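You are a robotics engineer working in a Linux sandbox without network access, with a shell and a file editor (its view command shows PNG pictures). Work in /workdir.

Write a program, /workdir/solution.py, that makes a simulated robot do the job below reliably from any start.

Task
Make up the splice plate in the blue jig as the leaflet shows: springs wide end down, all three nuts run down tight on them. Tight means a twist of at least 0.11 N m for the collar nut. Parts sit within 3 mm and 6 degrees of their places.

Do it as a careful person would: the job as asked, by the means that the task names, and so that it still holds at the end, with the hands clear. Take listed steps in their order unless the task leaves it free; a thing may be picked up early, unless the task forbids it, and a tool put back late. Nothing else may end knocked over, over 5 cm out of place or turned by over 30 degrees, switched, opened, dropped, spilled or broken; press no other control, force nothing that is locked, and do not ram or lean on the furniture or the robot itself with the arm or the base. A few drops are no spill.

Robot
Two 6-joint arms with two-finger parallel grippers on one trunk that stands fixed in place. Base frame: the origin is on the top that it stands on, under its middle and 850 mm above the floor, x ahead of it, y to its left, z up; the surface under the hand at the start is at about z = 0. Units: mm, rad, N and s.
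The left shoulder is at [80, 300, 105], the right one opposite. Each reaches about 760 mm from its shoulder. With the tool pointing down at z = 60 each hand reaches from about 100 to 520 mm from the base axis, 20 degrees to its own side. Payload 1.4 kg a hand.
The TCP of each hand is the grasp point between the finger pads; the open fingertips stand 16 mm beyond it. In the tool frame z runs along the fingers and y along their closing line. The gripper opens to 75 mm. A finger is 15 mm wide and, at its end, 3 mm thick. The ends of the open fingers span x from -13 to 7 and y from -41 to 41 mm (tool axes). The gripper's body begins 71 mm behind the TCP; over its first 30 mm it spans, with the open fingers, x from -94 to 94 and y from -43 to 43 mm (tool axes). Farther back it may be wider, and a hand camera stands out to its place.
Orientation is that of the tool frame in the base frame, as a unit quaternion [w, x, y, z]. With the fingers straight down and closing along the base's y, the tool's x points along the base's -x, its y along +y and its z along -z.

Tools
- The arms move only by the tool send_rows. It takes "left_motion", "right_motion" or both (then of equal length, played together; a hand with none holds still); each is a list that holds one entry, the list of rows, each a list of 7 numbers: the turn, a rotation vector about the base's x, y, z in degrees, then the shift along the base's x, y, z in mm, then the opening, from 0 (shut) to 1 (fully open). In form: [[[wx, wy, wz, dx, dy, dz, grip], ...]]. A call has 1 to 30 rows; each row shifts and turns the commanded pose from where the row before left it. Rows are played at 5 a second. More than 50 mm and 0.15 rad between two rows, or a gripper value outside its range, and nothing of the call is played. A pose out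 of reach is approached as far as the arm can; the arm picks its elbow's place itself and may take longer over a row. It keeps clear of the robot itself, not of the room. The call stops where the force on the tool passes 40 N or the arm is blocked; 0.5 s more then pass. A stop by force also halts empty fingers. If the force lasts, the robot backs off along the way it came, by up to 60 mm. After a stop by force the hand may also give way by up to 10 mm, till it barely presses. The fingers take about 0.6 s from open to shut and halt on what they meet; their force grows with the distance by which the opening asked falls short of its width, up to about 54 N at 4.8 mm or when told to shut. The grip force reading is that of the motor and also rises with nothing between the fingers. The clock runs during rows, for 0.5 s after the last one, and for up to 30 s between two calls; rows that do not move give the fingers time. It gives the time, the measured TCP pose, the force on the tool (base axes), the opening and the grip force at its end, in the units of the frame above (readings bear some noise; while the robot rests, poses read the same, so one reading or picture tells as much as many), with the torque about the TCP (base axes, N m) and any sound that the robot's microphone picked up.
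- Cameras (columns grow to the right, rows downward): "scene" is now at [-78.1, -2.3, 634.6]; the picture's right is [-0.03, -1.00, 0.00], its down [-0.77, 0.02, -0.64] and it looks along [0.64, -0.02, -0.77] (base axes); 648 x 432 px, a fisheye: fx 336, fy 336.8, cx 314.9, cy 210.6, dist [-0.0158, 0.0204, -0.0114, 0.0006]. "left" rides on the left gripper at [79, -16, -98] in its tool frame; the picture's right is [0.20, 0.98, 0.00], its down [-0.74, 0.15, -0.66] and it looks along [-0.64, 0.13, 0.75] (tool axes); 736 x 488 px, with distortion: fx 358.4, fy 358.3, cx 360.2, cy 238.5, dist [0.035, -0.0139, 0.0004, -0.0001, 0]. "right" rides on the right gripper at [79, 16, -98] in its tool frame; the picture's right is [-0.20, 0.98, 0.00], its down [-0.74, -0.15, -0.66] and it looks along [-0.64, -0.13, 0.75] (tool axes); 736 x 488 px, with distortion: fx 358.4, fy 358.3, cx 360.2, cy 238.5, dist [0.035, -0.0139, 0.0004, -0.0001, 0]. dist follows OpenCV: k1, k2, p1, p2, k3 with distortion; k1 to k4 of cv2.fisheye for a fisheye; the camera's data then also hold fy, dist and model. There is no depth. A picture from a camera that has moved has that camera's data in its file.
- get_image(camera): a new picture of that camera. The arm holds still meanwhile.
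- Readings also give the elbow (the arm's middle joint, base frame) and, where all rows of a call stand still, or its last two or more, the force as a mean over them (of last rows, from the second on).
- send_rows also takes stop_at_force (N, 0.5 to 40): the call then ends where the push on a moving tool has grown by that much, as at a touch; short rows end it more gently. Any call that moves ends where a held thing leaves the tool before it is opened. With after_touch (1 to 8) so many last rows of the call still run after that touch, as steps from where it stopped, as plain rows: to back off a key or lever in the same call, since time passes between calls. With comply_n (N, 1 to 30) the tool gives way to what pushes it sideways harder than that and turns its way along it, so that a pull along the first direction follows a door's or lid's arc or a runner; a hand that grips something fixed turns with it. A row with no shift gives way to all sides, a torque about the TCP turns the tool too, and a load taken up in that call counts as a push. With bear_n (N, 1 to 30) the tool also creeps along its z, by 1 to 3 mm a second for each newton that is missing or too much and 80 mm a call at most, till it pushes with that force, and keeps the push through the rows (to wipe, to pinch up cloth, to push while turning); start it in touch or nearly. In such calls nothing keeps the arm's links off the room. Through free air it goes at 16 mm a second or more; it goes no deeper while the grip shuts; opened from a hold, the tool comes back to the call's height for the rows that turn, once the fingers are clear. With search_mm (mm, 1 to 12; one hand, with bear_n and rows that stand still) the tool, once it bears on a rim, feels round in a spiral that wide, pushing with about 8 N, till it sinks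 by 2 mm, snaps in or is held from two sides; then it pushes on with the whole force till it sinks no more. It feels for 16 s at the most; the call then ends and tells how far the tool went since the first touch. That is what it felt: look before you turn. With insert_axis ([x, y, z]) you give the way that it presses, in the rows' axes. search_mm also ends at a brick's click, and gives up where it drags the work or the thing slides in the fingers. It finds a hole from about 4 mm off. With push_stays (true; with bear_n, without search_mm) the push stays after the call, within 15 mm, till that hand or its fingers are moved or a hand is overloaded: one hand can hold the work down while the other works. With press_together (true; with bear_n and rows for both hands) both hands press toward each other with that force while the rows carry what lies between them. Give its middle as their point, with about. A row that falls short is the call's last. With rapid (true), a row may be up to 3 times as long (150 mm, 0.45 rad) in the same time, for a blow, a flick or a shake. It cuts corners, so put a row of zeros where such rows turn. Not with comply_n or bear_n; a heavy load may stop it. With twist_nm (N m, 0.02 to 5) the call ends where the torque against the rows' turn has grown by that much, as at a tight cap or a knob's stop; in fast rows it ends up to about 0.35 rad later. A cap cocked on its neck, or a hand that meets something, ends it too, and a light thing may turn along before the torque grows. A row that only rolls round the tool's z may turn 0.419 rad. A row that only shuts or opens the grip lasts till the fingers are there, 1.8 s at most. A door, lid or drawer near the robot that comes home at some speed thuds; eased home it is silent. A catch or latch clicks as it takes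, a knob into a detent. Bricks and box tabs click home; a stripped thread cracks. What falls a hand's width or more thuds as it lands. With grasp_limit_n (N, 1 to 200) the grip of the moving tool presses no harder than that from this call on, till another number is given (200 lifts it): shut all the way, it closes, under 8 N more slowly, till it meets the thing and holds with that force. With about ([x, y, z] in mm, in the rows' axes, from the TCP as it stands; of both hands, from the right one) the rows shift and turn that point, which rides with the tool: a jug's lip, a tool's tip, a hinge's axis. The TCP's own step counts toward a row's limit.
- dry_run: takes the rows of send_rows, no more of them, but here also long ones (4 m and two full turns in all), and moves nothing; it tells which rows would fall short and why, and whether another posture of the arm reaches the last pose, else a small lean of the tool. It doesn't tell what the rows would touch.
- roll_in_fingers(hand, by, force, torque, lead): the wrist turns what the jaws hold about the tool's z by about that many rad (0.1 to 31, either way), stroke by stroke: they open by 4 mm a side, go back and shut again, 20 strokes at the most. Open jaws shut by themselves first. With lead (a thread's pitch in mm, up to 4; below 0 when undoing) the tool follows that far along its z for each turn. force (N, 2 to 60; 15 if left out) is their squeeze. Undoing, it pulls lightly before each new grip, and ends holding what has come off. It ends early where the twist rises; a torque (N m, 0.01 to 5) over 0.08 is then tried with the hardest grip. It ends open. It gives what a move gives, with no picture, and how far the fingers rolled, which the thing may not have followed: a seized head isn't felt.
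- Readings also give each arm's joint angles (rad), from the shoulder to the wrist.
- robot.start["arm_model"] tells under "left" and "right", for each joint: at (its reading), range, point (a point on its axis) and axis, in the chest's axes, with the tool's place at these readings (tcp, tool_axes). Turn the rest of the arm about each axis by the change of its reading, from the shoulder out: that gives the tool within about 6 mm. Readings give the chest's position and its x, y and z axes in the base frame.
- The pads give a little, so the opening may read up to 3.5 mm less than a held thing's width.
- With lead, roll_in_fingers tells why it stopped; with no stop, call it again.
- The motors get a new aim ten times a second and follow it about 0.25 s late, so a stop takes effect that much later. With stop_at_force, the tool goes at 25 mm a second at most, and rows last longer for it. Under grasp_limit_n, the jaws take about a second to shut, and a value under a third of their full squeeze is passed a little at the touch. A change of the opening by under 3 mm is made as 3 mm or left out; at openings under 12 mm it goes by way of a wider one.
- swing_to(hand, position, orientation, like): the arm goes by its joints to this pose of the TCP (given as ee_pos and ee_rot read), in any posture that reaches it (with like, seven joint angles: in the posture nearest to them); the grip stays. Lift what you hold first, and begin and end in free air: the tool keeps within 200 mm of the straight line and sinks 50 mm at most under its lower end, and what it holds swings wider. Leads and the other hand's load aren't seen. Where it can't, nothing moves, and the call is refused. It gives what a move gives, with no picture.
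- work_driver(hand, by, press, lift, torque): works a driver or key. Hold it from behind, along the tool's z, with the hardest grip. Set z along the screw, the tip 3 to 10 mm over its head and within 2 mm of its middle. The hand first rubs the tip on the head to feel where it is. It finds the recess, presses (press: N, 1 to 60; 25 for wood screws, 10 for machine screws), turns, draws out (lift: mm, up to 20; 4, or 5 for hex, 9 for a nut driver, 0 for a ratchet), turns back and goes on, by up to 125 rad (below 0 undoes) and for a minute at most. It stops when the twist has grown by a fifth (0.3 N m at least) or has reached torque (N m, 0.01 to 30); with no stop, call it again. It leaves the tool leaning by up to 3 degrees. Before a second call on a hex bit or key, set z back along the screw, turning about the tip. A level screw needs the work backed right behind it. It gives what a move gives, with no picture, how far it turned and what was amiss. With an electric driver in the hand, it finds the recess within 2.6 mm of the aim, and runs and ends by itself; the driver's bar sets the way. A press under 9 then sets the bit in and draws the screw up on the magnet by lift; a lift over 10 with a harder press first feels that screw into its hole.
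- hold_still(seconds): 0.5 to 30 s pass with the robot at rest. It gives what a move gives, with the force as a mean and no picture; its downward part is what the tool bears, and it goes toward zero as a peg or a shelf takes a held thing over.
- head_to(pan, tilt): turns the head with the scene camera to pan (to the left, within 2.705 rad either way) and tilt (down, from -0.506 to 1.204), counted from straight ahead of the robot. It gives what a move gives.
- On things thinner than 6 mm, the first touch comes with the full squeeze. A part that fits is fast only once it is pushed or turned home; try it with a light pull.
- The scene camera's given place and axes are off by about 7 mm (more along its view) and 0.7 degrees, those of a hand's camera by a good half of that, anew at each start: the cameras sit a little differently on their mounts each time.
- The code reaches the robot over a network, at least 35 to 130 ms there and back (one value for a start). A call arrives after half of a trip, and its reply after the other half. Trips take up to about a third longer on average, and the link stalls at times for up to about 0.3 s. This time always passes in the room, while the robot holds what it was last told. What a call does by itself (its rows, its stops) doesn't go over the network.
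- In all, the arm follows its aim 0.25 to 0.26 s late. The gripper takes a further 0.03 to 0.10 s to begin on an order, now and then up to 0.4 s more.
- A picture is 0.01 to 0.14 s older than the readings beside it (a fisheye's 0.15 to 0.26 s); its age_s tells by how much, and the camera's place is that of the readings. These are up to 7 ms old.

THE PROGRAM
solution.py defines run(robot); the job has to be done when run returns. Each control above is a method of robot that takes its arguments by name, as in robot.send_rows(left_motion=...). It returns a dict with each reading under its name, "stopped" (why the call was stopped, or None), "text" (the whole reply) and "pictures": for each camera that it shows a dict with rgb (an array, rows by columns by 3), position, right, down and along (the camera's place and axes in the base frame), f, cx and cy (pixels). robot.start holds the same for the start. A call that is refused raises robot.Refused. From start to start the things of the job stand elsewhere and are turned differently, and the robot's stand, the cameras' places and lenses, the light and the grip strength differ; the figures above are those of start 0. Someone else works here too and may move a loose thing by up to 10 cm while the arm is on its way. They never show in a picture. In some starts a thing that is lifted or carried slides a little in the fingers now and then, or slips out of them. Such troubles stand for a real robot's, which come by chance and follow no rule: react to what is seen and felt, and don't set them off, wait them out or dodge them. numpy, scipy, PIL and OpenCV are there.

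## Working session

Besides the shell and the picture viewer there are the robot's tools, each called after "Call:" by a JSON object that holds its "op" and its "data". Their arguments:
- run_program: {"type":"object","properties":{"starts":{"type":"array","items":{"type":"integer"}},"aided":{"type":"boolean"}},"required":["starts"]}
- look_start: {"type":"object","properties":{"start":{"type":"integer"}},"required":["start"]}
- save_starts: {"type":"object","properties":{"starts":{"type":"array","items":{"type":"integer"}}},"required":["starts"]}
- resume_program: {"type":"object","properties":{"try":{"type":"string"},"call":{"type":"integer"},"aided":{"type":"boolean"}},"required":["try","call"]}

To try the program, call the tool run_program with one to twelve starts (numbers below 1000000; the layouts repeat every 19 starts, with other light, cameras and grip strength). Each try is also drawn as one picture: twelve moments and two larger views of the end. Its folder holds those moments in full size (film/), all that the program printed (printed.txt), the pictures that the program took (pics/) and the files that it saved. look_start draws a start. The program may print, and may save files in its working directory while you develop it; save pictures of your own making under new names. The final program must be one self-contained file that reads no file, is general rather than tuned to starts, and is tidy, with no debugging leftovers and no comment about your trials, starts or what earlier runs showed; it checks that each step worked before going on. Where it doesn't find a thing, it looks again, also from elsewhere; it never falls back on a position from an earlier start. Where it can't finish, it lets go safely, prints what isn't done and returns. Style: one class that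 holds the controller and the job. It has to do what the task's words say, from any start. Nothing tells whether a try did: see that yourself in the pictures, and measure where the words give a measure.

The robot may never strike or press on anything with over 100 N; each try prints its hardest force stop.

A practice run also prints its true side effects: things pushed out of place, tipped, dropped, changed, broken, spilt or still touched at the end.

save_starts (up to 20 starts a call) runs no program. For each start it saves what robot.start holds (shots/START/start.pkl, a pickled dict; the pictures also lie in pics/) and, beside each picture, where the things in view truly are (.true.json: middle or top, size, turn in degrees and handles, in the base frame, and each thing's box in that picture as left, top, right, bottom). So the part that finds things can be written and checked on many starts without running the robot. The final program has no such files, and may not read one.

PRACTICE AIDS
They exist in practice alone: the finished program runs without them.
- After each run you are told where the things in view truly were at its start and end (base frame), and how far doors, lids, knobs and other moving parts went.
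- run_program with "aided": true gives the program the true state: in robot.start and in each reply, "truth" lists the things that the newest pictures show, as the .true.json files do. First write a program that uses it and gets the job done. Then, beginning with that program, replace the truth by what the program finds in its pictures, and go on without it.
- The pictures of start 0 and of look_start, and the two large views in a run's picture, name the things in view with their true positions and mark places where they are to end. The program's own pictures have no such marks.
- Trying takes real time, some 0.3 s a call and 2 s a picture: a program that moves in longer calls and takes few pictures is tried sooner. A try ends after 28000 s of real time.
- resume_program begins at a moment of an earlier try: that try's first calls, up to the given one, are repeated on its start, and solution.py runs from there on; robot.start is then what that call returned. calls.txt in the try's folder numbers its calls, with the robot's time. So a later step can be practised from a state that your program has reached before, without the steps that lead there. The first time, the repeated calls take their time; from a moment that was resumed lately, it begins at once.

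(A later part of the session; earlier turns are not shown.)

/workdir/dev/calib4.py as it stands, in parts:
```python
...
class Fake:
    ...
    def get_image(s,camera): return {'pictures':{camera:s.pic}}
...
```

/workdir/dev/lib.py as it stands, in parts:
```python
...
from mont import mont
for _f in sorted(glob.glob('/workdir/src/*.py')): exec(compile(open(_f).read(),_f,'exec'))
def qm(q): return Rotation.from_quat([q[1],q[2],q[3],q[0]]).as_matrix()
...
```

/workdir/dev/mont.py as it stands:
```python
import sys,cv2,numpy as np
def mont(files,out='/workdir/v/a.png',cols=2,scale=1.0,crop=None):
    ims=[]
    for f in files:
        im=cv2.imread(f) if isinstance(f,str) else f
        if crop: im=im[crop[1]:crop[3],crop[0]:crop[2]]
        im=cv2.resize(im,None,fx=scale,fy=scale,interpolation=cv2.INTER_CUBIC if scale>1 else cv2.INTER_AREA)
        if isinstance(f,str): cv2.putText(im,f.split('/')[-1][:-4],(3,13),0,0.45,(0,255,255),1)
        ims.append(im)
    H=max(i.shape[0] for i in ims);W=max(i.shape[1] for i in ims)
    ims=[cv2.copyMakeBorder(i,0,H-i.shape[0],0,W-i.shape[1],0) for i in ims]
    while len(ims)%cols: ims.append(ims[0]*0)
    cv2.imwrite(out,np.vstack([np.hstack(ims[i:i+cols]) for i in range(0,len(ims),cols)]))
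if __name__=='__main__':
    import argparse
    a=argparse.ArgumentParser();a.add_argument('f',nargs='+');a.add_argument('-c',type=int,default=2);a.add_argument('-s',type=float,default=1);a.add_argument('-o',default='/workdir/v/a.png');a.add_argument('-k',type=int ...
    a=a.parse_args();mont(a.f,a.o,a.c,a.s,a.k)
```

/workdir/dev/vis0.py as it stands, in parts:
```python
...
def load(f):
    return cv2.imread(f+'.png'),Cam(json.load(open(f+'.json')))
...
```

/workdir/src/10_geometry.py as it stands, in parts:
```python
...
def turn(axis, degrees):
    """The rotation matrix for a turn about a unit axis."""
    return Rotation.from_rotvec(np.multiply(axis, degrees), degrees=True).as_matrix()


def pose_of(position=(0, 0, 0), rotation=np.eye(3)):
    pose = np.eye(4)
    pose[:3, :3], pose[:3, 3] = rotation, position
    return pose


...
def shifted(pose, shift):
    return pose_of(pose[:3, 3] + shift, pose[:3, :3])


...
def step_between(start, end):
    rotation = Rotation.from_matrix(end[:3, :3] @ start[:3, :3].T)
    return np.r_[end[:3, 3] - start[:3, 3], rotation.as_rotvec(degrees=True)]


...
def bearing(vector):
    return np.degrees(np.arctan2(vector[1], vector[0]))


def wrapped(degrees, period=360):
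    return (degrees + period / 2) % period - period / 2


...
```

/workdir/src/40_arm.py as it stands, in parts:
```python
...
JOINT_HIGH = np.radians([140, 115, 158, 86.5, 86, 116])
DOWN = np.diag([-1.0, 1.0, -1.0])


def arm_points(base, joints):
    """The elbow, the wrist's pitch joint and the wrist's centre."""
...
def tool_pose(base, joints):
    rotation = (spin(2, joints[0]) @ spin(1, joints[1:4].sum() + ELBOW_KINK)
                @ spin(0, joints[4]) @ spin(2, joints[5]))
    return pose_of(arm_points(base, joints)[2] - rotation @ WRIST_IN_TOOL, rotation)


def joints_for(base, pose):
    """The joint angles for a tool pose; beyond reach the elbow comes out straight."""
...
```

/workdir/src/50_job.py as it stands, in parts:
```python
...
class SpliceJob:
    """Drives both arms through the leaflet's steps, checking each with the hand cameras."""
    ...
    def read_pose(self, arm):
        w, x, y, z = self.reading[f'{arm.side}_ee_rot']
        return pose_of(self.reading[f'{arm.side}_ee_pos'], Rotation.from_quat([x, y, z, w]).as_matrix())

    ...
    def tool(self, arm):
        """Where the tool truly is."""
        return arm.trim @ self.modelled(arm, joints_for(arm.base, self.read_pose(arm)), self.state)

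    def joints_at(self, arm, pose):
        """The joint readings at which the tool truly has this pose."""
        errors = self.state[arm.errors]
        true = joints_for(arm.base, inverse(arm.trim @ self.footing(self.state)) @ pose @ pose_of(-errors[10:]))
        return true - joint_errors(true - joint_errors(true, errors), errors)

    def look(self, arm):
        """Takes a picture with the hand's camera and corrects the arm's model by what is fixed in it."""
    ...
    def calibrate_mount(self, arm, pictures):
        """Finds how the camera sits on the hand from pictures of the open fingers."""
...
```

View /workdir/v/a.png

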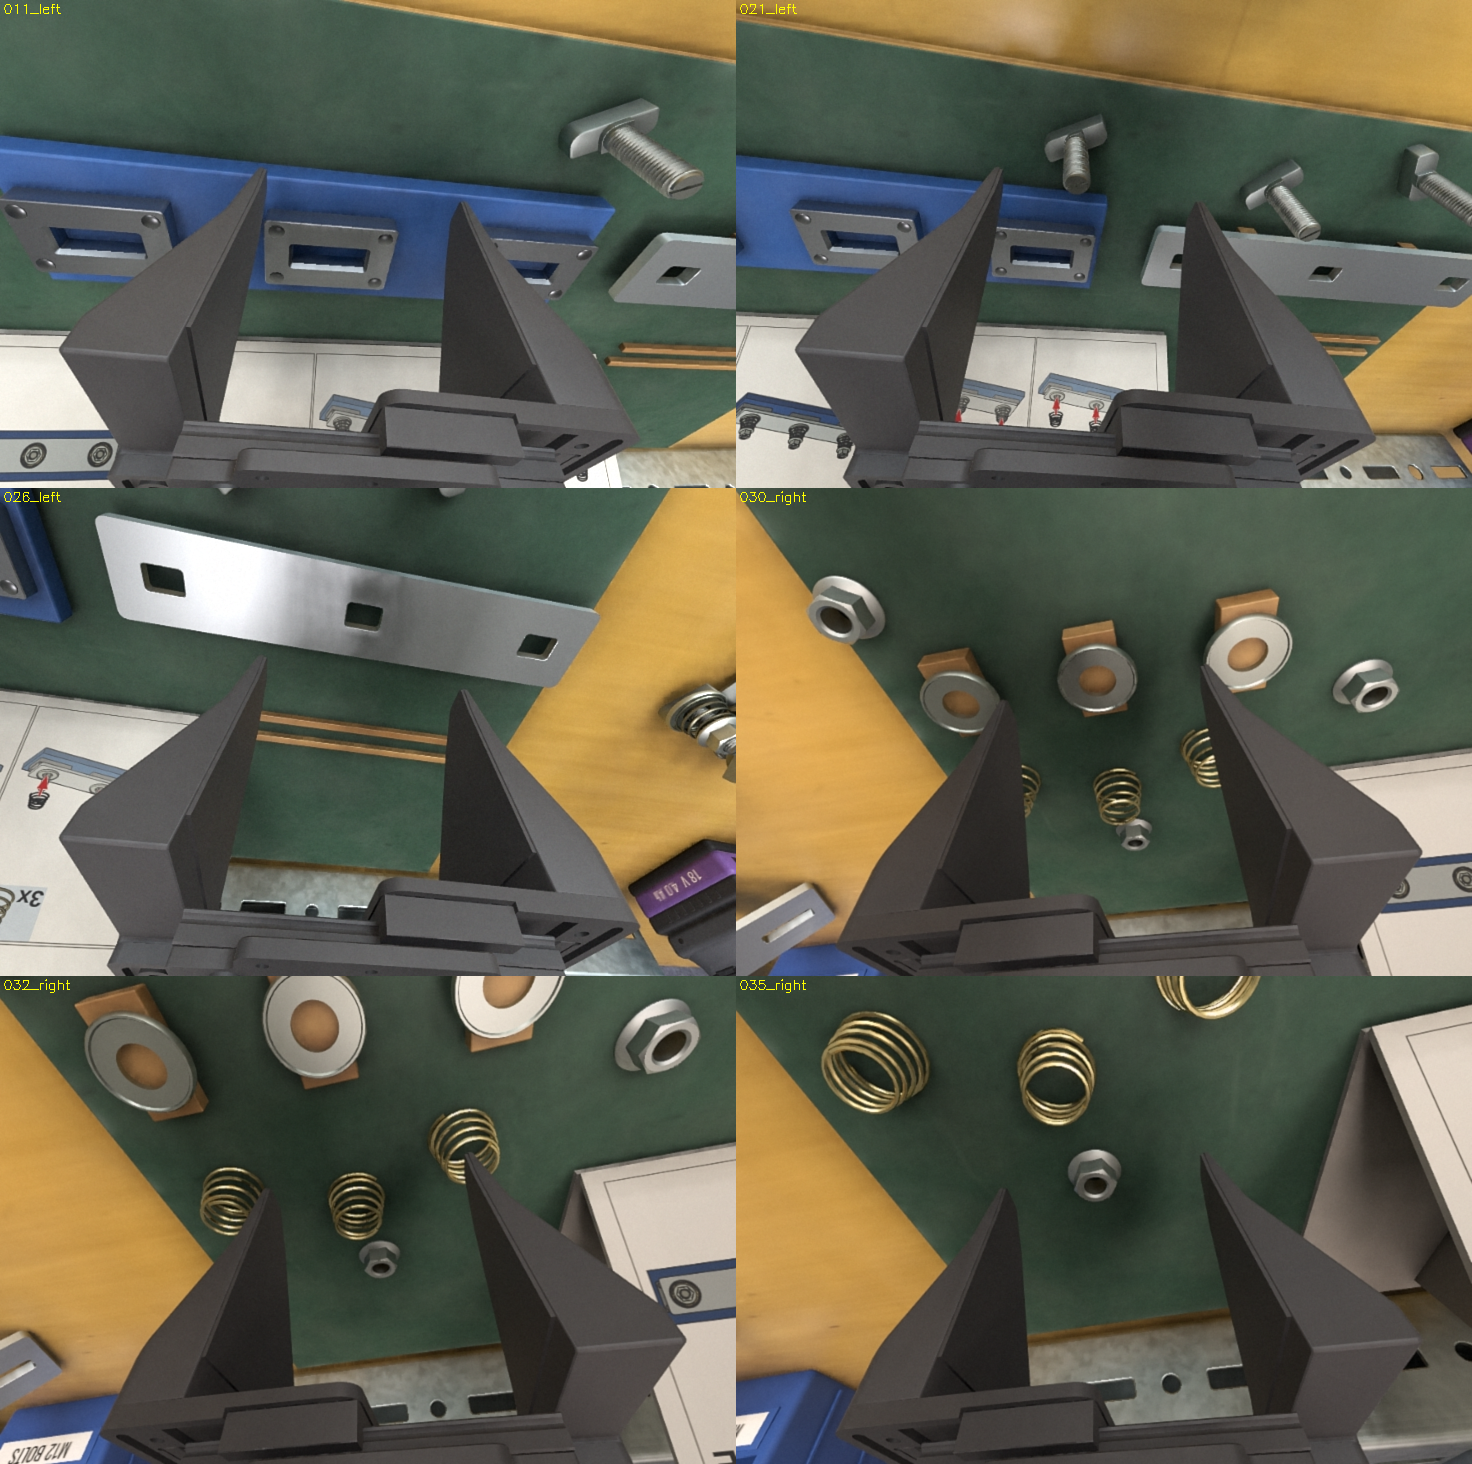

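```bash
cd /workdir; cat > dev/build.sh <<'EOF'
#!/bin/bash
# build.sh [experiment file]: concatenates src (+ experiment) into solution.py
cd /workdir
cat src/*.py > /tmp/sol.py
if [ -n "$1" ]; then cat dev/devjob.py "$1" >> /tmp/sol.py; fi
python -c "import ast;ast.parse(open('/tmp/sol.py').read())" && cp /tmp/sol.py solution.py && wc -l solution.py
EOF
chmod +x dev/build.sh
cat > src/55_motion.py <<'EOF'
    # ------------------------------------------------------------------------------------ motion

    def play(self, arm, steps, **options):
        """Plays steps of the tool in the base frame; tells whether they all ran."""
        rows = [[*map(float, step[3:]), *map(float, step[:3]), float(arm.grip)] for step in steps]
        for first in range(0, len(rows), 30):
            self.reading = self.robot.send_rows(**{f'{arm.side}_motion': [rows[first:first + 30]]}, **options)
            if self.reading['stopped']:
                return False
        return True

    def step_to(self, arm, pose):
        return step_between(self.read_pose(arm), tool_pose(arm.base, self.joints_at(arm, pose)))

    def glide(self, arm, pose, pace=20.0, rest=0, **options):
        """Moves the tool straight to a pose, by pace mm a row."""
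        step = self.step_to(arm, pose)
        count = int(max(np.linalg.norm(step[:3]) / pace, np.linalg.norm(step[3:]) / min(pace / 2, 8))) + 1
        return self.play(arm, [step / count] * count + [STILL] * rest, **options)

    def settle(self, arm, pose, within=0.5, tries=5):
        """Works off what friction and sag leave between the tool and a pose."""
        for _ in range(tries):
            step = self.step_to(arm, pose)
            if np.linalg.norm(step[:3]) < within and np.linalg.norm(step[3:]) < within:
                return True
            self.glide(arm, pose, rest=1)
        return False

    def sweep(self, arm, *poses):
        """Moves through poses with all joints turning evenly."""
        joints, path = joints_for(arm.base, self.read_pose(arm)), []
        for pose in poses:
            goal = self.joints_at(arm, pose)
            path += [tool_pose(arm.base, joints + share * (goal - joints)) for share in np.linspace(0, 1, 61)]
            joints = goal
        steps, last = [], path[0]
        for pose in path:
            step = step_between(last, pose)
            if np.linalg.norm(step[:3]) > 25 or np.linalg.norm(step[3:]) > 4.5 or pose is path[-1]:
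                steps.append(step)
                last = pose
        return self.play(arm, steps + [STILL])

    def set_opening(self, arm, width, **options):
        arm.grip = np.clip(width / FULL_OPENING, 0, 1)
        self.play(arm, [STILL] * 3, **options)
EOF
cat >> src/40_arm.py <<'EOF'
EOF
python - <<'EOF'
import re
p='/workdir/src/40_arm.py'; s=open(p).read()
s=s.replace("DOWN = np.diag([-1.0, 1.0, -1.0])\n","DOWN = np.diag([-1.0, 1.0, -1.0])\nSTILL = np.zeros(6)\nFULL_OPENING = 75.0\n")
open(p,'w').write(s)
p='/workdir/dev/lib.py'; s=open(p).read()
s=s.replace("for _f in sorted(glob.glob('/workdir/src/*.py')): exec(compile(open(_f).read(),_f,'exec'))",
"_src=''.join(open(_f).read() for _f in sorted(glob.glob('/workdir/src/*.py'))); open('/tmp/_src.py','w').write(_src); exec(compile(_src,'/tmp/_src.py','exec'))")
open(p,'w').write(s)
EOF
cat > dev/devjob.py <<'EOF'


# ======================================================================= development harness only
import pickle, time, traceback, os
np.set_printoptions(linewidth=200, suppress=True, precision=2)
class Logged:
    def __init__(s, robot):
        s._r = robot; s.start = robot.start; s.Refused = robot.Refused; s.log = []; s.truth = {}; s.job = None
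        s.tr = robot.start.get('truth'); s.n = 0
    def __getattr__(s, name):
        f = getattr(s._r, name)
        def call(**k):
            o = f(**k); s.n += 1
            e = {a: b for a, b in o.items() if a != 'pictures'}
            if o.get('truth') and name == 'get_image': s.tr = o['truth']
            s.log.append((name, s.n, k, e, 0))
            return o
        return call
    def save(s): pickle.dump(s.log, open('log.pkl', 'wb'))
LOGF = open('dev.txt', 'w')
def say(*a):
    print(*a, file=LOGF, flush=True)
def down(x, y, z, yaw=0, pitch=0): return pose_of((x, y, z), turn(EZ, yaw) @ DOWN @ turn(EY, pitch))
def brief(job, arm, tag=''):
    r = job.reading; t = job.tool(arm)
    say(f"{job.robot.n:4d} t={r['time_s']:.1f} {tag:14s}", arm.side[0], t[:3, 3].round(1), (-t[:2, 2] * 57.3).round(1), 'yaw %.1f' % bearing(-t[:3, 0]), 'F', r[arm.side + '_wrist_force'], 'T', r[arm.side + '_wrist_torque'], 'w', r[arm.side + '_width'], r[arm.side + '_gripper_force'], r.get('stopped') or '')
EOF
cat > dev/e1.py <<'EOF'
def run(robot):
    R = Logged(robot); job = SpliceJob(R)
    try: main(R, job)
    except Exception: traceback.print_exc()
    R.save()
def main(R, job):
    T0 = R.start['truth']
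    J = np.array([t for t in T0 if t['name'] == 'bolt jig'][0]['centre'][:2] + [0.])
    job.stand = pose_of(-J)
    def things(name, T=None): return [(np.array(t['centre']) - J, t['yaw'], t['tilt']) for t in (T or R.tr) if t['name'] == name]
    L, Rr = job.arms
    for a in job.arms: say(job.calibrate_mount(a, [R.start['pictures'][a.side]]))
    job.sweep(Rr, down(-60, -500, 180, -20))
    for p in [down(40, 60, 150, 0), down(10, 30, 140, -60), down(20, 130, 140, 50), down(20, -80, 110, -20), down(20, 260, 150, 0)]:
        job.sweep(L, p); v = job.look(L); L.calibrated |= v.anchored[0] > .45; brief(job, L, 'cal %.2f' % v.anchored[0])
    bolts = sorted(things('bare bolt', T0), key=lambda b: b[0][1])
    for (c, yaw, tilt), y in zip(bolts, POCKETS):
        g = wrapped(yaw - 90, 180)
        job.set_opening(L, 36)
        job.sweep(L, down(c[0], c[1], 140, g)); job.glide(L, down(c[0], c[1], 95, g), rest=1); job.settle(L, down(c[0], c[1], 95, g), 1); job.look(L); brief(job, L, 'over')
        job.glide(L, down(c[0], c[1], 58, g), 10); job.settle(L, down(c[0], c[1], 58, g)); brief(job, L, 'at'); job.look(L)
        job.set_opening(L, 0, grasp_limit_n=25); brief(job, L, 'shut'); job.play(L, [STILL] * 3); brief(job, L, 'shut'); job.look(L)
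        job.glide(L, down(c[0], c[1], 130, g), 12); brief(job, L, 'up'); job.look(L)
        job.sweep(L, down(0, y, 135, 0)); job.look(L); say('truth', things('bare bolt'))
        job.glide(L, down(0, y, 88, 0), 10); job.settle(L, down(0, y, 88, 0)); job.look(L); job.settle(L, down(0, y, 86, 0)); brief(job, L, 'hover'); job.look(L); say('truth', things('bare bolt'))
        for z in (83, 80, 77, 74, 71, 68, 65):
            job.glide(L, down(0, y, z, 0), 2, rest=1); brief(job, L, f'z {z}')
            if job.tool(L)[2, 3] > z + 2.5: break
        job.look(L); say('truth', things('bare bolt'))
        job.set_opening(L, 30); brief(job, L, 'open')
        job.glide(L, down(0, y, 135, 0), 12); job.look(L); say('truth', things('bare bolt'))
    # plate
    c = np.array([0, 293, 27.])
    job.set_opening(L, 70)
    g = 90
    job.sweep(L, down(0, 293, 140, 0), down(0, 293, 140, g)); job.look(L)
    job.glide(L, down(0, 293, 70, g), 15); job.settle(L, down(0, 293, 70, g), 1); job.look(L)
    job.glide(L, down(0, 293, 36, g), 8); job.settle(L, down(0, 293, 36, g)); job.look(L); brief(job, L, 'at plate')
    job.set_opening(L, 0, grasp_limit_n=200); job.play(L, [STILL] * 3); brief(job, L, 'shut'); job.look(L)
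    job.glide(L, down(0, 293, 125, g), 8, rest=2); brief(job, L, 'up'); job.look(L); say('truth', things('splice plate'))
    job.sweep(L, down(-45, 0, 125, g)); job.settle(L, down(-45, 0, 110, g)); brief(job, L, 'aside'); job.look(L); brief(job, L, 'aside'); say('truth', things('splice plate'))
    job.glide(L, down(0, 0, 110, g), 10); job.settle(L, down(0, 0, 105, g)); brief(job, L, 'over'); job.look(L); brief(job, L, 'over'); say('truth', things('splice plate'))
    R.get_image(camera='scene'); say(R.tr)
EOF
dev/build.sh dev/e1.py
```

```text
673 solution.py
```

Call:
{"op": "run_program", "data": {"starts": [0], "aided": true}}

```text
start 0: the program ran to its end; ended at 179 s after 161 calls; force stops 0; side effects: sp plate is still touched; picture: runs/006_start0/film.png
truly, at the start (base frame, mm): splice plate middle [280.0, 393.0, 27.0], turned -90.0 degrees; bare bolt middle [224.0, 330.0, 38.0], turned 135.0 degrees; dished washer middle [280.0, -155.0, 23.0], turned -90.0 degrees; cone spring middle [344.0, -168.0, 23.0], turned -151.0 degrees; bare bolt middle [206.0, 414.0, 38.0], turned -150.0 degrees; dished washer middle [280.0, -220.0, 23.0], turned -90.0 degrees; cone spring middle [369.0, -224.0, 23.0], turned 128.0 degrees; bare bolt middle [210.0, 212.0, 38.0], turned 118.0 degrees; dished washer middle [280.0, -285.0, 23.0], turned -90.0 degrees; cone spring middle [350.0, -285.0, 23.0], turned -90.0 degrees; collar nut middle [315.0, -95.0, 19.0], turned 154.0 degrees; collar nut middle [420.0, -220.0, 19.0], turned -90.0 degrees; collar nut middle [232.0, -313.0, 19.0], turned 175.0 degrees; bolt jig middle [280.0, 100.0, 24.0], turned -90.0 degrees; green kit board middle [375.0, 100.0, 12.0], turned -90.0 degrees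; leaflet middle [473.0, 100.0, 145.0], turned -90.0 degrees
truly, at the end (base frame, mm): splice plate middle [277.0, 141.0, 105.0], turned -92.0 degrees; bare bolt middle [327.0, 99.0, 28.0], turned 102.0 degrees; dished washer middle [280.0, -155.0, 23.0], turned -90.0 degrees; cone spring middle [344.0, -168.0, 23.0], turned -151.0 degrees; bare bolt middle [265.0, 197.0, 61.0], turned -100.0 degrees; dished washer middle [280.0, -220.0, 23.0], turned -90.0 degrees; cone spring middle [369.0, -224.0, 23.0], turned 128.0 degrees; bare bolt middle [280.0, -3.0, 56.0], turned 92.0 degrees; dished washer middle [280.0, -285.0, 23.0], turned -90.0 degrees; cone spring middle [350.0, -285.0, 23.0], turned -90.0 degrees; collar nut middle [315.0, -95.0, 19.0], turned 154.0 degrees; collar nut middle [420.0, -220.0, 19.0], turned -90.0 degrees; collar nut middle [232.0, -313.0, 19.0], turned 175.0 degrees; bolt jig middle [280.0, 100.0, 24.0], turned -90.0 degrees; green kit board middle [375.0, 100.0, 12.0], turned -90.0 degrees; leaflet middle [473.0, 100.0, 145.0], turned -90.0 degrees
truly, parts that move: flange nut turns from 0 (shut) to 3703 (open) degrees: 0 at the start, 0 to 0 on the way, 0 at the end; sprung washer slides from 0 (shut) to 18 (open) mm: -0 at the start, -0 to -0 on the way, -0 at the end
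```

```bash
cd /workdir; cat runs/006_start0/dev.txt | cut -c1-220 | head -80
```

```text
True
True
   3 t=4.6 cal 0.90       l [ 42.5  61.4 152.5] [ 0.3 -1. ] yaw -2.3 F [-3.4, 1.3, -2.6] T [-0.04, -0.02, -0.04] w 75.0 0.1 
   5 t=8.0 cal 0.87       l [  9.2  33.1 138.6] [ 0.2 -1.5] yaw -58.7 F [3.3, -1.6, 1.5] T [0.04, 0.02, 0.08] w 75.0 0.1 
   7 t=12.9 cal 0.92       l [ 16.9 129.4 140.9] [ 0.3 -0.7] yaw 48.2 F [2.1, -0.2, 0.0] T [0.04, 0.03, -0.02] w 75.0 0.0 
   9 t=16.9 cal 0.87       l [ 21.2 -81.4 108.2] [-0.3  0.2] yaw -18.7 F [-4.1, 4.4, -2.2] T [-0.03, -0.02, 0.04] w 75.0 0.1 
  11 t=20.6 cal 0.70       l [ 23.9 261.9 149.2] [0.1 0.4] yaw 0.1 F [3.2, 1.3, 2.2] T [0.05, -0.03, 0.05] w 75.0 0.1 
  17 t=27.7 over           l [-72.3 111.7  95.1] [ 0.3 -0.4] yaw 28.4 F [2.6, -1.2, 1.3] T [0.0, 0.07, 0.01] w 35.9 0.1 
  21 t=32.2 at             l [-70.2 112.3  58. ] [-0.1  0.2] yaw 28.0 F [-2.4, 0.1, -2.1] T [0.07, -0.09, -0.04] w 35.9 0.1 
  23 t=34.8 shut           l [-69.  112.   58.7] [0.  0.3] yaw 27.7 F [-2.3, 1.2, -0.2] T [0.02, -0.04, -0.02] w 10.7 24.5 
  24 t=36.0 shut           l [-69.  112.   58.7] [0.  0.3] yaw 27.7 F [-2.7, 1.3, 0.1] T [0.0, -0.08, -0.02] w 10.7 24.5 
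  26 t=37.9 up             l [-67.8 111.2 128.3] [-0.3  0.3] yaw 27.8 F [-0.8, 1.1, -1.4] T [0.04, -0.07, -0.04] w 10.7 24.9 
truth [(array([-56., 230.,  38.]), 135.0, 0), (array([-74., 314.,  38.]), -150.0, 0), (array([  -5., -100.,  114.]), 90.0, 0)]
  41 t=52.4 hover          l [   2.2 -102.1   88.1] [-0.5  0.5] yaw -0.1 F [-3.3, 4.2, -1.9] T [-0.03, -0.01, 0.02] w 10.7 24.3 
truth [(array([-56., 230.,  38.]), 135.0, 0), (array([-74., 314.,  38.]), -150.0, 0), (array([   1., -102.,   67.]), 90.0, 1)]
  43 t=54.1 z 83           l [ -1.  -98.5  83. ] [ 0.1 -0.3] yaw -0.2 F [-3.3, 4.0, -2.1] T [-0.03, 0.02, 0.01] w 10.7 24.2 
  44 t=55.3 z 80           l [ -0.8 -98.9  81.9] [ 0.2 -0.2] yaw -0.1 F [3.4, -2.0, 6.4] T [0.17, -0.01, -0.04] w 10.7 24.9 
  45 t=56.7 z 77           l [ -1.3 -98.9  80.9] [-0.   0.2] yaw 0.1 F [3.8, -2.5, 13.4] T [0.29, 0.03, -0.02] w 10.9 25.4 
truth [(array([-56., 230.,  38.]), 135.0, 0), (array([-74., 314.,  38.]), -150.0, 0), (array([ -2., -98.,  61.]), 90.0, 1)]
  47 t=58.2 open           l [   1.  -100.1   77.5] [-0.3  0.1] yaw 0.3 F [-3.8, 4.3, -0.9] T [0.02, 0.0, -0.03] w 29.8 0.5 
truth [(array([-56., 230.,  38.]), 135.0, 0), (array([-74., 314.,  38.]), -150.0, 0), (array([   0., -103.,   56.]), 92.0, 17)]
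  55 t=68.3 over           l [-57.3 229.4  95.8] [-0.3 -0.2] yaw 44.9 F [1.9, 1.6, 1.4] T [-0.03, 0.04, -0.01] w 35.9 0.0 
  61 t=74.8 at             l [-55.9 229.9  57.8] [-0. -0.] yaw 45.0 F [-1.1, -0.9, -0.9] T [0.03, -0.03, 0.07] w 35.9 0.0 
  63 t=77.3 shut           l [-55.4 230.2  57.5] [-0.2  0.1] yaw 44.8 F [-0.4, -1.7, -0.6] T [0.02, 0.02, 0.0] w 10.7 24.3 
  64 t=78.5 shut           l [-55.4 230.2  57.5] [-0.2  0.2] yaw 44.8 F [-0.4, -0.7, 0.4] T [0.07, 0.03, 0.0] w 10.7 23.6 
  66 t=80.6 up             l [-53.7 230.3 129.4] [-0.4  0.2] yaw 44.6 F [-0.6, 1.1, -2.6] T [0.02, -0.03, -0.01] w 10.7 24.3 
truth [(array([ -3.,  -2., 115.]), 85.0, 0), (array([-74., 314.,  38.]), -150.0, 0), (array([   0., -103.,   56.]), 92.0, 17)]
  81 t=95.3 hover          l [ 1.3 -1.1 87. ] [-0.2  0.1] yaw -0.1 F [-0.3, 1.3, -1.2] T [0.01, -0.03, -0.05] w 10.7 24.2 
truth [(array([ 0., -1., 66.]), 85.0, 0), (array([-74., 314.,  38.]), -150.0, 0), (array([   0., -103.,   56.]), 92.0, 17)]
  83 t=96.6 z 83           l [-0.8  1.  82.9] [ 0.  -0.1] yaw -0.2 F [2.9, -2.7, 0.7] T [0.05, 0.0, -0.02] w 10.7 24.3 
  84 t=97.8 z 80           l [-0.5  1.1 82.1] [ 0.  -0.1] yaw -0.2 F [0.6, 1.0, 3.1] T [0.02, 0.01, 0.03] w 10.7 24.0 
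  85 t=99.2 z 77           l [-1.5  0.3 81.2] [ 0.2 -0.2] yaw -0.3 F [2.3, 0.9, 15.1] T [0.05, 0.02, -0.04] w 10.7 24.7 
truth [(array([-2.,  1., 61.]), 85.0, 0), (array([-74., 314.,  38.]), -150.0, 0), (array([   0., -103.,   56.]), 92.0, 17)]
  87 t=100.7 open           l [ 1.5 -0.8 77.5] [ 0.2 -0.1] yaw 0.1 F [-3.1, 1.4, -0.3] T [0.07, 0.01, -0.04] w 29.8 0.1 
truth [(array([47., -1., 28.]), 102.0, 116), (array([-74., 314.,  38.]), -150.0, 0), (array([   0., -103.,   56.]), 92.0, 17)]
  94 t=109.8 over           l [-75.8 311.1  94.1] [0.4 0.4] yaw -60.1 F [-1.2, 0.1, -0.8] T [-0.02, 0.04, 0.01] w 35.7 0.0 
  99 t=115.3 at             l [-74.2 313.8  58. ] [-0.2  0. ] yaw -60.0 F [0.6, 1.0, -1.0] T [0.02, -0.05, 0.01] w 35.7 0.1 
 101 t=118.0 shut           l [-74.  313.9  58.1] [-0.1 -0.1] yaw -60.1 F [2.4, 0.7, 0.9] T [-0.01, 0.03, -0.02] w 10.7 23.7 
 102 t=119.2 shut           l [-74.  313.9  58.1] [-0.1 -0.1] yaw -60.1 F [2.2, 1.5, -0.1] T [0.04, 0.01, 0.03] w 10.7 23.7 
 104 t=121.1 up             l [-71.7 313.7 128.5] [-0.3  0.1] yaw -61.0 F [0.1, 1.2, -2.5] T [-0.03, -0.05, -0.05] w 10.5 26.8 
truth [(array([47., -1., 28.]), 102.0, 116), (array([ -7., 101.,  91.]), -92.0, 2), (array([   0., -103.,   56.]), 92.0, 17)]
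 119 t=136.3 hover          l [-10.3  98.9  87.2] [3.1 0.7] yaw -0.1 F [-3.6, 1.5, -0.5] T [0.01, 0.03, 0.02] w 10.7 27.0 
truth [(array([47., -1., 28.]), 102.0, 116), (array([-13.,  98.,  62.]), -100.0, 4), (array([   0., -103.,   56.]), 92.0, 17)]
 121 t=138.7 z 83           l [-11.3  99.6  87.1] [2.4 0.9] yaw -0.0 F [2.0, -1.2, 9.8] T [0.09, 0.07, -0.01] w 10.7 27.0 
truth [(array([47., -1., 28.]), 102.0, 116), (array([-13.,  98.,  62.]), -100.0, 3), (array([   0., -103.,   56.]), 92.0, 17)]
 123 t=140.2 open           l [ 1.2 98.3 83.6] [-0.8  0.4] yaw -0.3 F [-0.5, -0.7, 2.2] T [-0.02, 0.08, -0.01] w 29.8 0.0 
truth [(array([47., -1., 28.]), 102.0, 116), (array([-15.,  97.,  61.]), -100.0, 0), (array([   0., -103.,   56.]), 92.0, 17)]
 141 t=161.2 at plate       l [  0.5 293.4  36.8] [-0.   0.1] yaw 89.9 F [-3.0, -2.3, -0.4] T [0.05, -0.04, -0.02] w 69.7 0.0 
 143 t=164.0 shut           l [  0.1 293.4  37. ] [ 0.1 -0.1] yaw 90.1 F [0.4, 2.1, -0.1] T [-0.05, -0.06, -0.09] w 47.9 53.7 
 145 t=167.5 up             l [  0.5 294.7 122.2] [ 0.2 -0.4] yaw 90.0 F [0.9, 1.1, -6.7] T [0.0, -0.06, 0.0] w 47.9 54.0 
truth [(array([  1., 295., 112.]), -90.0, 1)]
 152 t=174.3 aside          l [ -6.3  51.3 121.4] [ 0.1 -0.5] yaw 89.1 F [4.2, -0.8, -3.4] T [-0.01, -0.05, -0.04] w 47.9 53.4 
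 153 t=174.3 aside          l [ -7.9  51.2 121.3] [ 0.2 -0.7] yaw 89.4 F [4.2, -0.8, -3.4] T [-0.01, -0.05, -0.04] w 47.9 53.4 
truth [(array([ -7.,  51., 110.]), -91.0, 2)]
 159 t=179.2 over           l [ -4.1  41.4 116.1] [0.9 0.1] yaw 88.6 F [-0.6, 1.0, -5.0] T [0.05, 0.03, -0.01] w 47.9 53.8 
 160 t=179.2 over           l [ -3.6  41.3 116.2] [1.  0.3] yaw 88.4 F [-0.6, 1.0, -5.0] T [0.05, 0.03, -0.01] w 47.9 53.8 
truth [(array([ -3.,  41., 105.]), -92.0, 2)]
[{'name': 'splice plate', 'centre': [277.0, 141.0, 105.0], 'size': [250.0, 48.0, 6.0], 'yaw': -92.0, 'tilt': 1, 'foot_top_z': [100.0, 110.0]}, {'name': 'bare bolt', 'centre': [327.0, 99.0, 28.0], 'size': [34.0, 12.0, 52.
```

```bash
cd /workdir; ls runs/006_start0/pics | grep png | tr '\n' ' '; sed -n 1,200p runs/006_start0/calls.txt | sed -n 26,48p | cut -c1-250; python - <<'EOF'
import pickle
L=pickle.load(open('/workdir/runs/006_start0/log.pkl','rb'))
for n,i,k,e,dt in L:
    if 27<=i<=47 or 146<=i<=158:
        if n=='send_rows':
            import numpy as np
            rows=np.array(k['left_motion'][0]); print(i,len(rows),rows.sum(0)[:6].round(1),e['left_ee_pos'],e['left_joint angles'],e['stopped'],[l for l in e['text'].split('\n') if ':' not in l or 'short' in l][:3])
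EOF
```

```text
000_left.png 000_right.png 000_scene.png 003_left.png 006_left.png 008_left.png 011_left.png 014_left.png 021_left.png 027_left.png 030_left.png 033_left.png 035_left.png 043_left.png 050_left.png 055_left.png 059_left.png 066_left.png 074_left.png 078_left.png 080_left.png 083_left.png 091_left.png 098_left.png 102_left.png 106_left.png 112_left.png 119_left.png 122_left.png 125_left.png 127_left.png 135_left.png 142_left.png 144_left.png 148_left.png 151_left.png 158_left.png 166_left.png 169_left.png 171_left.png 179_left.png 186_left.png 188_scene.png 26 37.9 s send_rows
27 38.0 s get_image
28 40.6 s send_rows
29 40.7 s get_image
30 42.4 s send_rows
31 43.4 s send_rows
32 44.4 s send_rows
33 45.4 s send_rows
34 46.3 s send_rows
35 47.3 s send_rows
36 47.4 s get_image
37 48.5 s send_rows
38 49.4 s send_rows
39 50.4 s send_rows
40 51.4 s send_rows
41 52.4 s send_rows
42 52.5 s get_image
43 54.1 s send_rows
44 55.3 s send_rows
45 56.7 s send_rows
46 56.8 s get_image
47 58.2 s send_rows
48 59.8 s send_rows
28 10 [ 2.000e-01  2.000e-01 -2.790e+01  6.420e+01 -2.126e+02  7.600e+00] [272.1, -6.4, 135.9] [0.86, 0.476, 0.0, 1.189, 1.445, 1.543, 0.892] None []
30 5 [ -0.1  -0.2   0.2   3.3   0.5 -47.3] [273.0, -3.5, 90.1] [0.853, 0.476, 0.0, 1.374, 1.279, 1.543, 0.894] None []
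31 2 [-0.8 -0.9 -0.1  2.4 -2.4 -1.5] [276.5, -7.1, 86.6] [0.853, 0.475, 0.0, 1.388, 1.244, 1.543, 0.894] None []
32 2 [ 0.3 -0.1 -0.2 -1.1  1.2  2. ] [275.3, -6.2, 87.3] [0.855, 0.469, 0.0, 1.393, 1.244, 1.545, 0.894] None []
33 2 [ 0.1  0.1 -0.1  0.1  0.3  1.3] [275.7, -5.7, 87.7] [0.853, 0.469, 0.0, 1.393, 1.244, 1.546, 0.894] None []
34 2 [ 0.1  0.2 -0.1 -0.3 -0.2  0.9] [276.1, -7.9, 91.2] [0.857, 0.473, 0.0, 1.372, 1.255, 1.546, 0.892] None []
35 2 [ 0.4  0.4  0.1 -0.7  2.  -2.6] [275.2, -5.2, 88.8] [0.853, 0.473, 0.0, 1.382, 1.257, 1.546, 0.89] None []
37 2 [-0.3 -0.3 -0.1 -0.  -0.9 -1.8] [275.0, -5.0, 87.9] [0.855, 0.473, 0.0, 1.386, 1.255, 1.546, 0.89] None []
38 2 [-0.4 -0.4 -0.1  0.2 -1.1 -0.9] [275.4, -5.9, 85.7] [0.855, 0.473, 0.0, 1.395, 1.243, 1.546, 0.888] None []
39 2 [-0.2 -0.2 -0.  -0.2 -0.2  1.3] [275.0, -5.5, 85.3] [0.855, 0.471, 0.0, 1.4, 1.237, 1.546, 0.887] None []
40 2 [-0.1 -0.2  0.1  0.2 -0.6  1.7] [274.6, -5.9, 86.8] [0.857, 0.463, 0.0, 1.403, 1.234, 1.548, 0.888] None []
41 2 [ 0.1  0.3  0.1  0.6 -0.2  0.2] [277.4, -8.1, 89.2] [0.855, 0.468, 0.0, 1.388, 1.237, 1.548, 0.888] None []
43 5 [ 0.5  0.6  0.1 -2.6  1.6 -5.3] [273.7, -5.0, 83.9] [0.857, 0.469, 0.0, 1.407, 1.236, 1.548, 0.888] None []
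44 3 [-0.3 -0.1  0.2  1.1 -1.5 -3. ] [273.9, -5.4, 82.8] [0.857, 0.469, 0.0, 1.412, 1.229, 1.546, 0.89] None []
45 4 [-0.2 -0.2  0.1  0.9 -1.1 -4.9] [273.5, -5.4, 81.8] [0.857, 0.463, 0.0, 1.426, 1.216, 1.545, 0.892] None []
47 3 [0. 0. 0. 0. 0. 0.] [275.2, -7.4, 77.6] [0.857, 0.469, 0.0, 1.431, 1.199, 1.545, 0.895] None []
147 13 [-2.100e+00  1.600e+00 -2.000e-01 -4.980e+01 -3.073e+02  4.600e+00] [278.3, 147.8, 124.4] [0.45, -0.133, 0.0, 1.957, 1.295, 1.553, 2.046] None ['left hand out of reach, approached as far as the arm can: row 10 (row 10: joint 6 at its end (1 is at the shoulder); short by 18.0 mm and 0.0 rad)']
148 5 [ -0.3   0.9   0.5 -45.5 -54.8 -13.3] [277.7, 147.9, 124.0] [0.452, -0.134, 0.0, 1.96, 1.295, 1.553, 2.051] None ['left hand out of reach, approached as far as the arm can: row 1 (row 1: joint 6 at its end (1 is at the shoulder); short by 16.0 mm and 0.0 rad)']
149 5 [ -0.5   0.7   0.2 -44.9 -54.9 -12.9] [276.6, 148.4, 122.9] [0.452, -0.136, 0.0, 1.965, 1.295, 1.553, 2.051] None ['left hand out of reach, approached as far as the arm can: row 1 (row 1: joint 6 at its end (1 is at the shoulder); short by 17.0 mm and 0.0 rad)']
150 5 [ -0.5   0.7   0.2 -43.8 -55.4 -11.8] [276.0, 147.6, 122.9] [0.456, -0.136, 0.0, 1.965, 1.295, 1.553, 2.051] None ['left hand out of reach, approached as far as the arm can: row 1 (row 1: joint 6 at its end (1 is at the shoulder); short by 17.0 mm and 0.0 rad)']
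151 5 [ -0.5   0.5   0.4 -43.2 -54.6 -11.8] [275.6, 147.1, 122.9] [0.457, -0.136, 0.0, 1.965, 1.295, 1.553, 2.051] None ['left hand out of reach, approached as far as the arm can: row 1 (row 1: joint 6 at its end (1 is at the shoulder); short by 16.0 mm and 0.0 rad)']
152 5 [ -0.5   0.6   0.5 -42.8 -54.1 -11.8] [273.8, 146.2, 122.1] [0.464, -0.138, 0.0, 1.97, 1.295, 1.553, 2.054] None ['left hand out of reach, approached as far as the arm can: row 1 (row 1: joint 6 at its end (1 is at the shoulder); short by 17.0 mm and 0.0 rad)']
154 6 [ -0.9  -0.    0.5   6.5 -52.3 -10.8] [273.0, 145.2, 121.9] [0.464, -0.136, 0.0, 1.97, 1.293, 1.546, 2.053] None ['left hand out of reach, approached as far as the arm can: row 1 (row 1: joint 6 at its end (1 is at the shoulder); short by 6.0 mm and 0.0 rad)']
155 4 [ -0.5  -0.2   0.5   7.3 -51.3 -15.6] [273.3, 143.2, 120.0] [0.469, -0.129, 0.0, 1.97, 1.29, 1.546, 2.054] None ['left hand out of reach, approached as far as the arm can: row 1 (row 1: joint 6 at its end (1 is at the shoulder); short by 16.0 mm and 0.0 rad)']
156 4 [ -0.7  -0.5   0.7   7.  -49.3 -13.7] [274.9, 141.3, 119.1] [0.471, -0.122, 0.0, 1.97, 1.281, 1.543, 2.054] None ['left hand out of reach, approached as far as the arm can: row 1 (row 1: joint 6 at its end (1 is at the shoulder); short by 16.0 mm and 0.0 rad)']
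157 4 [ -0.3  -0.4   0.9   5.4 -47.4 -12.8] [275.9, 140.1, 118.0] [0.473, -0.115, 0.0, 1.967, 1.278, 1.541, 2.054] None ['left hand out of reach, approached as far as the arm can: row 1 (row 1: joint 6 at its end (1 is at the shoulder); short by 14.0 mm and 0.0 rad)']
158 4 [ -0.4  -0.5   0.9   4.4 -46.2 -11.7] [276.5, 138.1, 117.5] [0.476, -0.105, 0.0, 1.962, 1.278, 1.536, 2.054] None ['left hand out of reach, approached as far as the arm can: row 1 (row 1: joint 6 at its end (1 is at the shoulder); short by 15.0 mm and 0.017 rad)']
```

View /workdir/runs/006_start0/film.png

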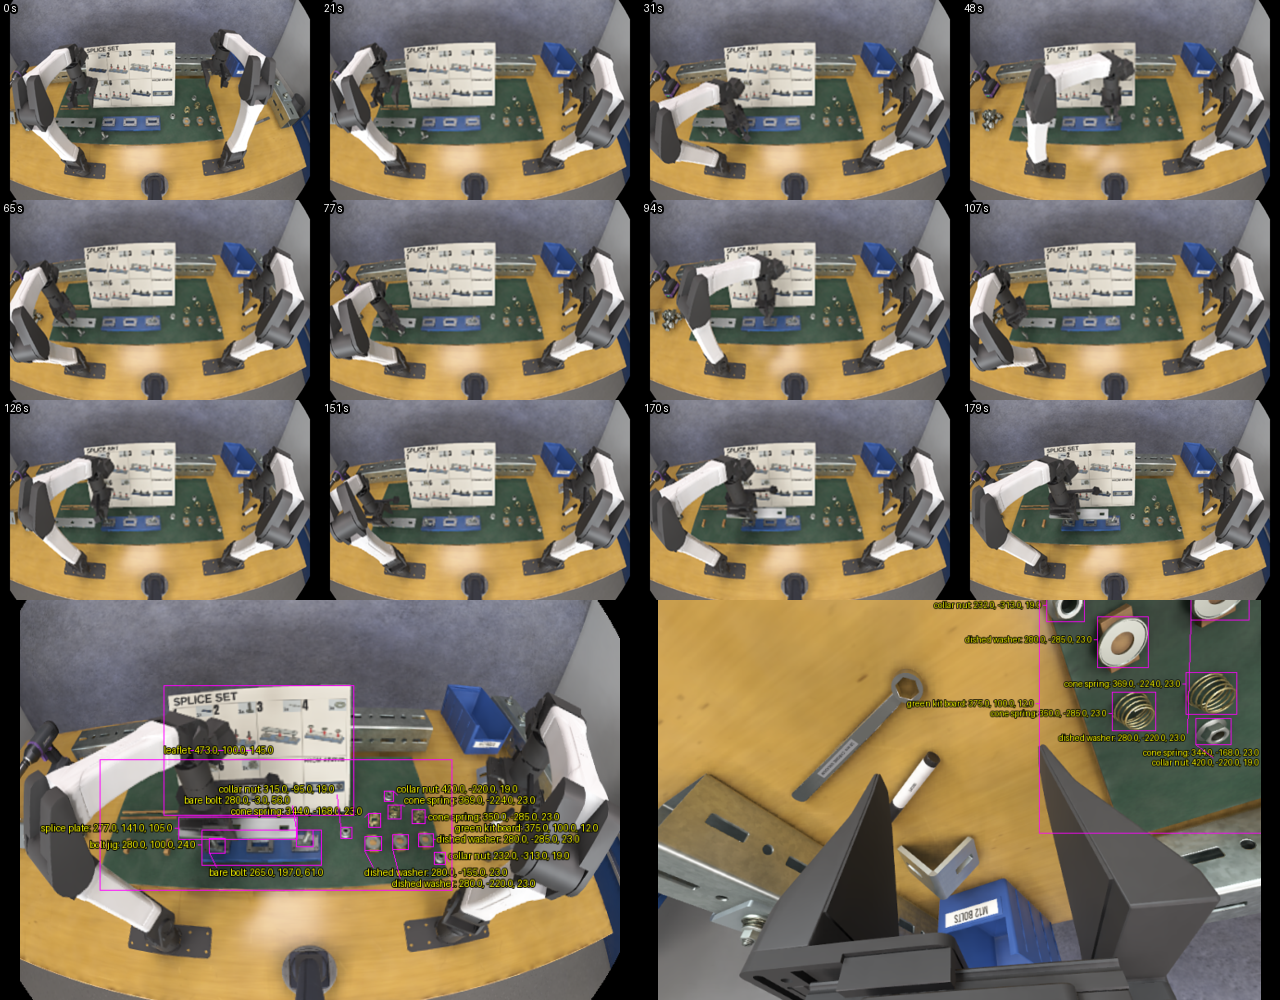

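```bash
cd /workdir; python dev/mont.py runs/006_start0/pics/{033,043,055,059,127,135}_left.png -c 3 -s 1.3 -k 180 0 560 260; python - <<'EOF'
import pickle, numpy as np
L=pickle.load(open('/workdir/runs/006_start0/log.pkl','rb'))
for n,i,k,e,dt in L:
    if 103<=i<=113:
        if n=='send_rows':
            rows=np.array(k['left_motion'][0]); print(i,len(rows),rows.sum(0)[:6].round(1),e['left_ee_pos'],e['left_wrist_force'],e['stopped'],[l for l in e['text'].split('\n') if ':' not in l or 'short' in l][:3])
EOF
```

```text
104 6 [ 0.3  0.1  0.4  0.2 -0.7 71.2] [207.2, 420.2, 126.7] [0.1, 1.2, -2.5] None []
106 13 [  -2.4    1.8   60.8   70.4 -223.5    3.8] [272.9, 198.0, 131.1] [-3.0, 1.7, -3.1] None []
108 5 [  0.2  -0.8   0.5   5.8  -1.2 -45.3] [271.7, 198.4, 93.1] [-0.4, 1.0, 16.8] None []
109 2 [-0.2 -1.5 -0.3  7.  -1.6 -7.3] [275.8, 197.5, 86.0] [0.0, 0.8, 18.7] None []
110 2 [-0.2 -0.6 -0.3  2.9 -0.7 -0.2] [277.8, 196.7, 85.3] [-1.2, 1.6, 16.9] None []
111 2 [-0.3 -0.4 -0.2  0.9  0.1  0.5] [286.0, 196.5, 82.9] [0.6, 1.1, 9.1] None []
112 2 [-0.1  1.9 -0.4 -7.3  0.3  2.9] [285.8, 195.9, 83.4] [1.0, -0.3, 5.9] None []
113 2 [ 0.1  1.9 -0.  -7.1  0.9  2.4] [284.7, 196.1, 83.7] [-1.3, 1.1, 0.6] None []
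```

View /workdir/v/a.png

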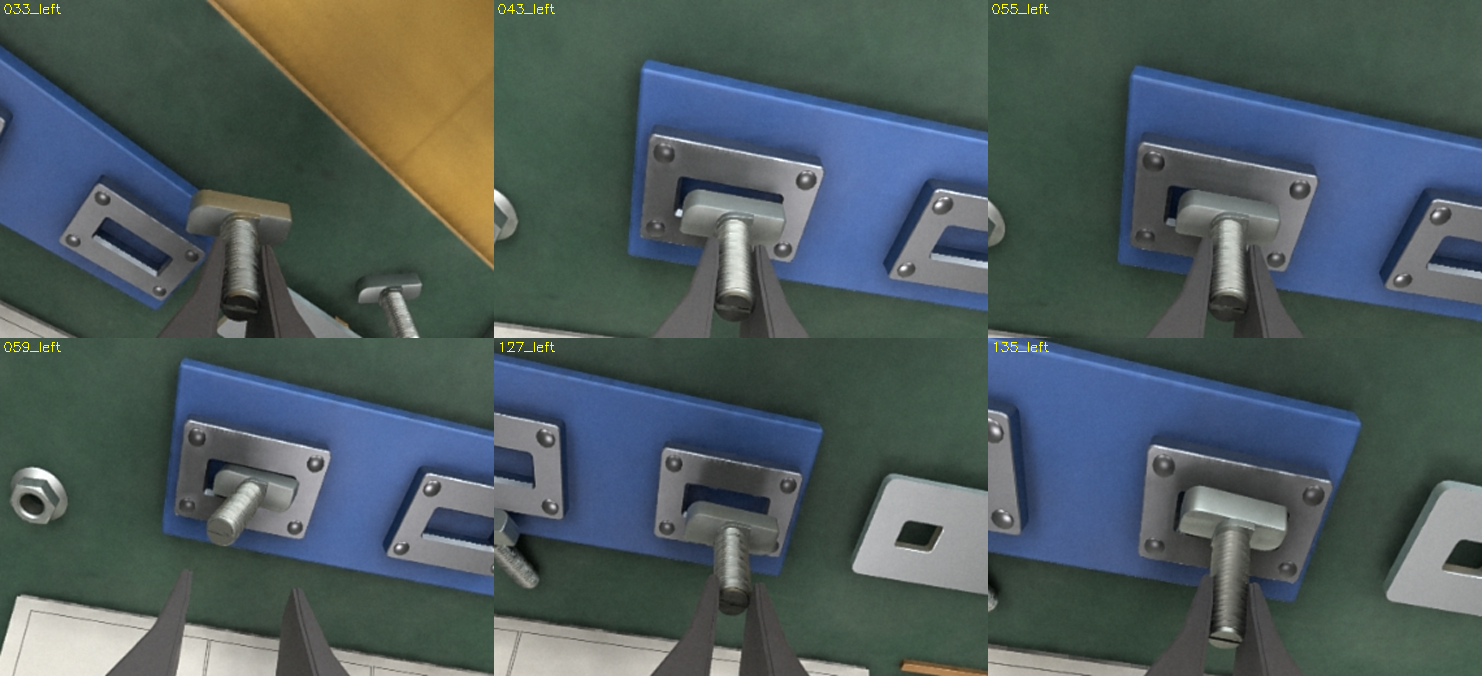

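```bash
cd /workdir; cat > dev/e2.py <<'EOF'
def run(robot):
    R = Logged(robot); job = SpliceJob(R)
    try: main(R, job)
    except Exception: traceback.print_exc()
    R.save()
def main(R, job):
    L, Rr = job.arms
    job.sweep(Rr, down(220, -420, 180, -20))
    out = []
    for pi, P in enumerate([down(270, 10, 110), down(260, 200, 110)]):
        job.sweep(L, shifted(P, [0, 0, 30])); job.glide(L, P, 10, rest=2)
        cum = np.zeros(6); ref = job.read_pose(L)
        def go(tag, steps):
            nonlocal cum
            steps = [np.r_[s, np.zeros(6 - len(s))] for s in steps]
            job.play(L, steps); cum = cum + np.sum(steps, 0)
            out.append((pi, tag, cum.copy(), step_between(ref, job.read_pose(L)), joints_for(L.base, job.read_pose(L)), job.reading['left_wrist_force']))
        for i in range(3): go('still', [STILL])
        for ax in range(3):
            e = np.eye(3)[ax]
            for s in [1] * 6 + [-1] * 12 + [1] * 6: go(f'ramp{ax}', [0.7 * s * e])
        for i in range(5): go('updown8', [4 * EZ, 4 * EZ, -4 * EZ, -4 * EZ])
        for i in range(5): go('updown8slow', [4 * EZ, 4 * EZ] + [-1.33333 * EZ] * 6)
        rng = np.random.default_rng(0)
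        for i in range(8):
            d = rng.normal(0, 1, 3); go('off+updown', [5 * EZ + d, 5 * EZ, -5 * EZ, -3 * EZ, -2 * EZ])
        for i in range(8):
            d = rng.normal(0, 1, 3); u = np.array([1, 1, 1.])
            go('off+dither', [3 * u + d, -5.5 * u, 4.5 * u, -3.5 * u, 2.5 * u, -1.5 * u, .5 * u])
        for i in range(12): go('down1', [-1.0 * EZ])
    pickle.dump(out, open('out.pkl', 'wb'))
EOF
dev/build.sh dev/e2.py
```

```text
661 solution.py
```

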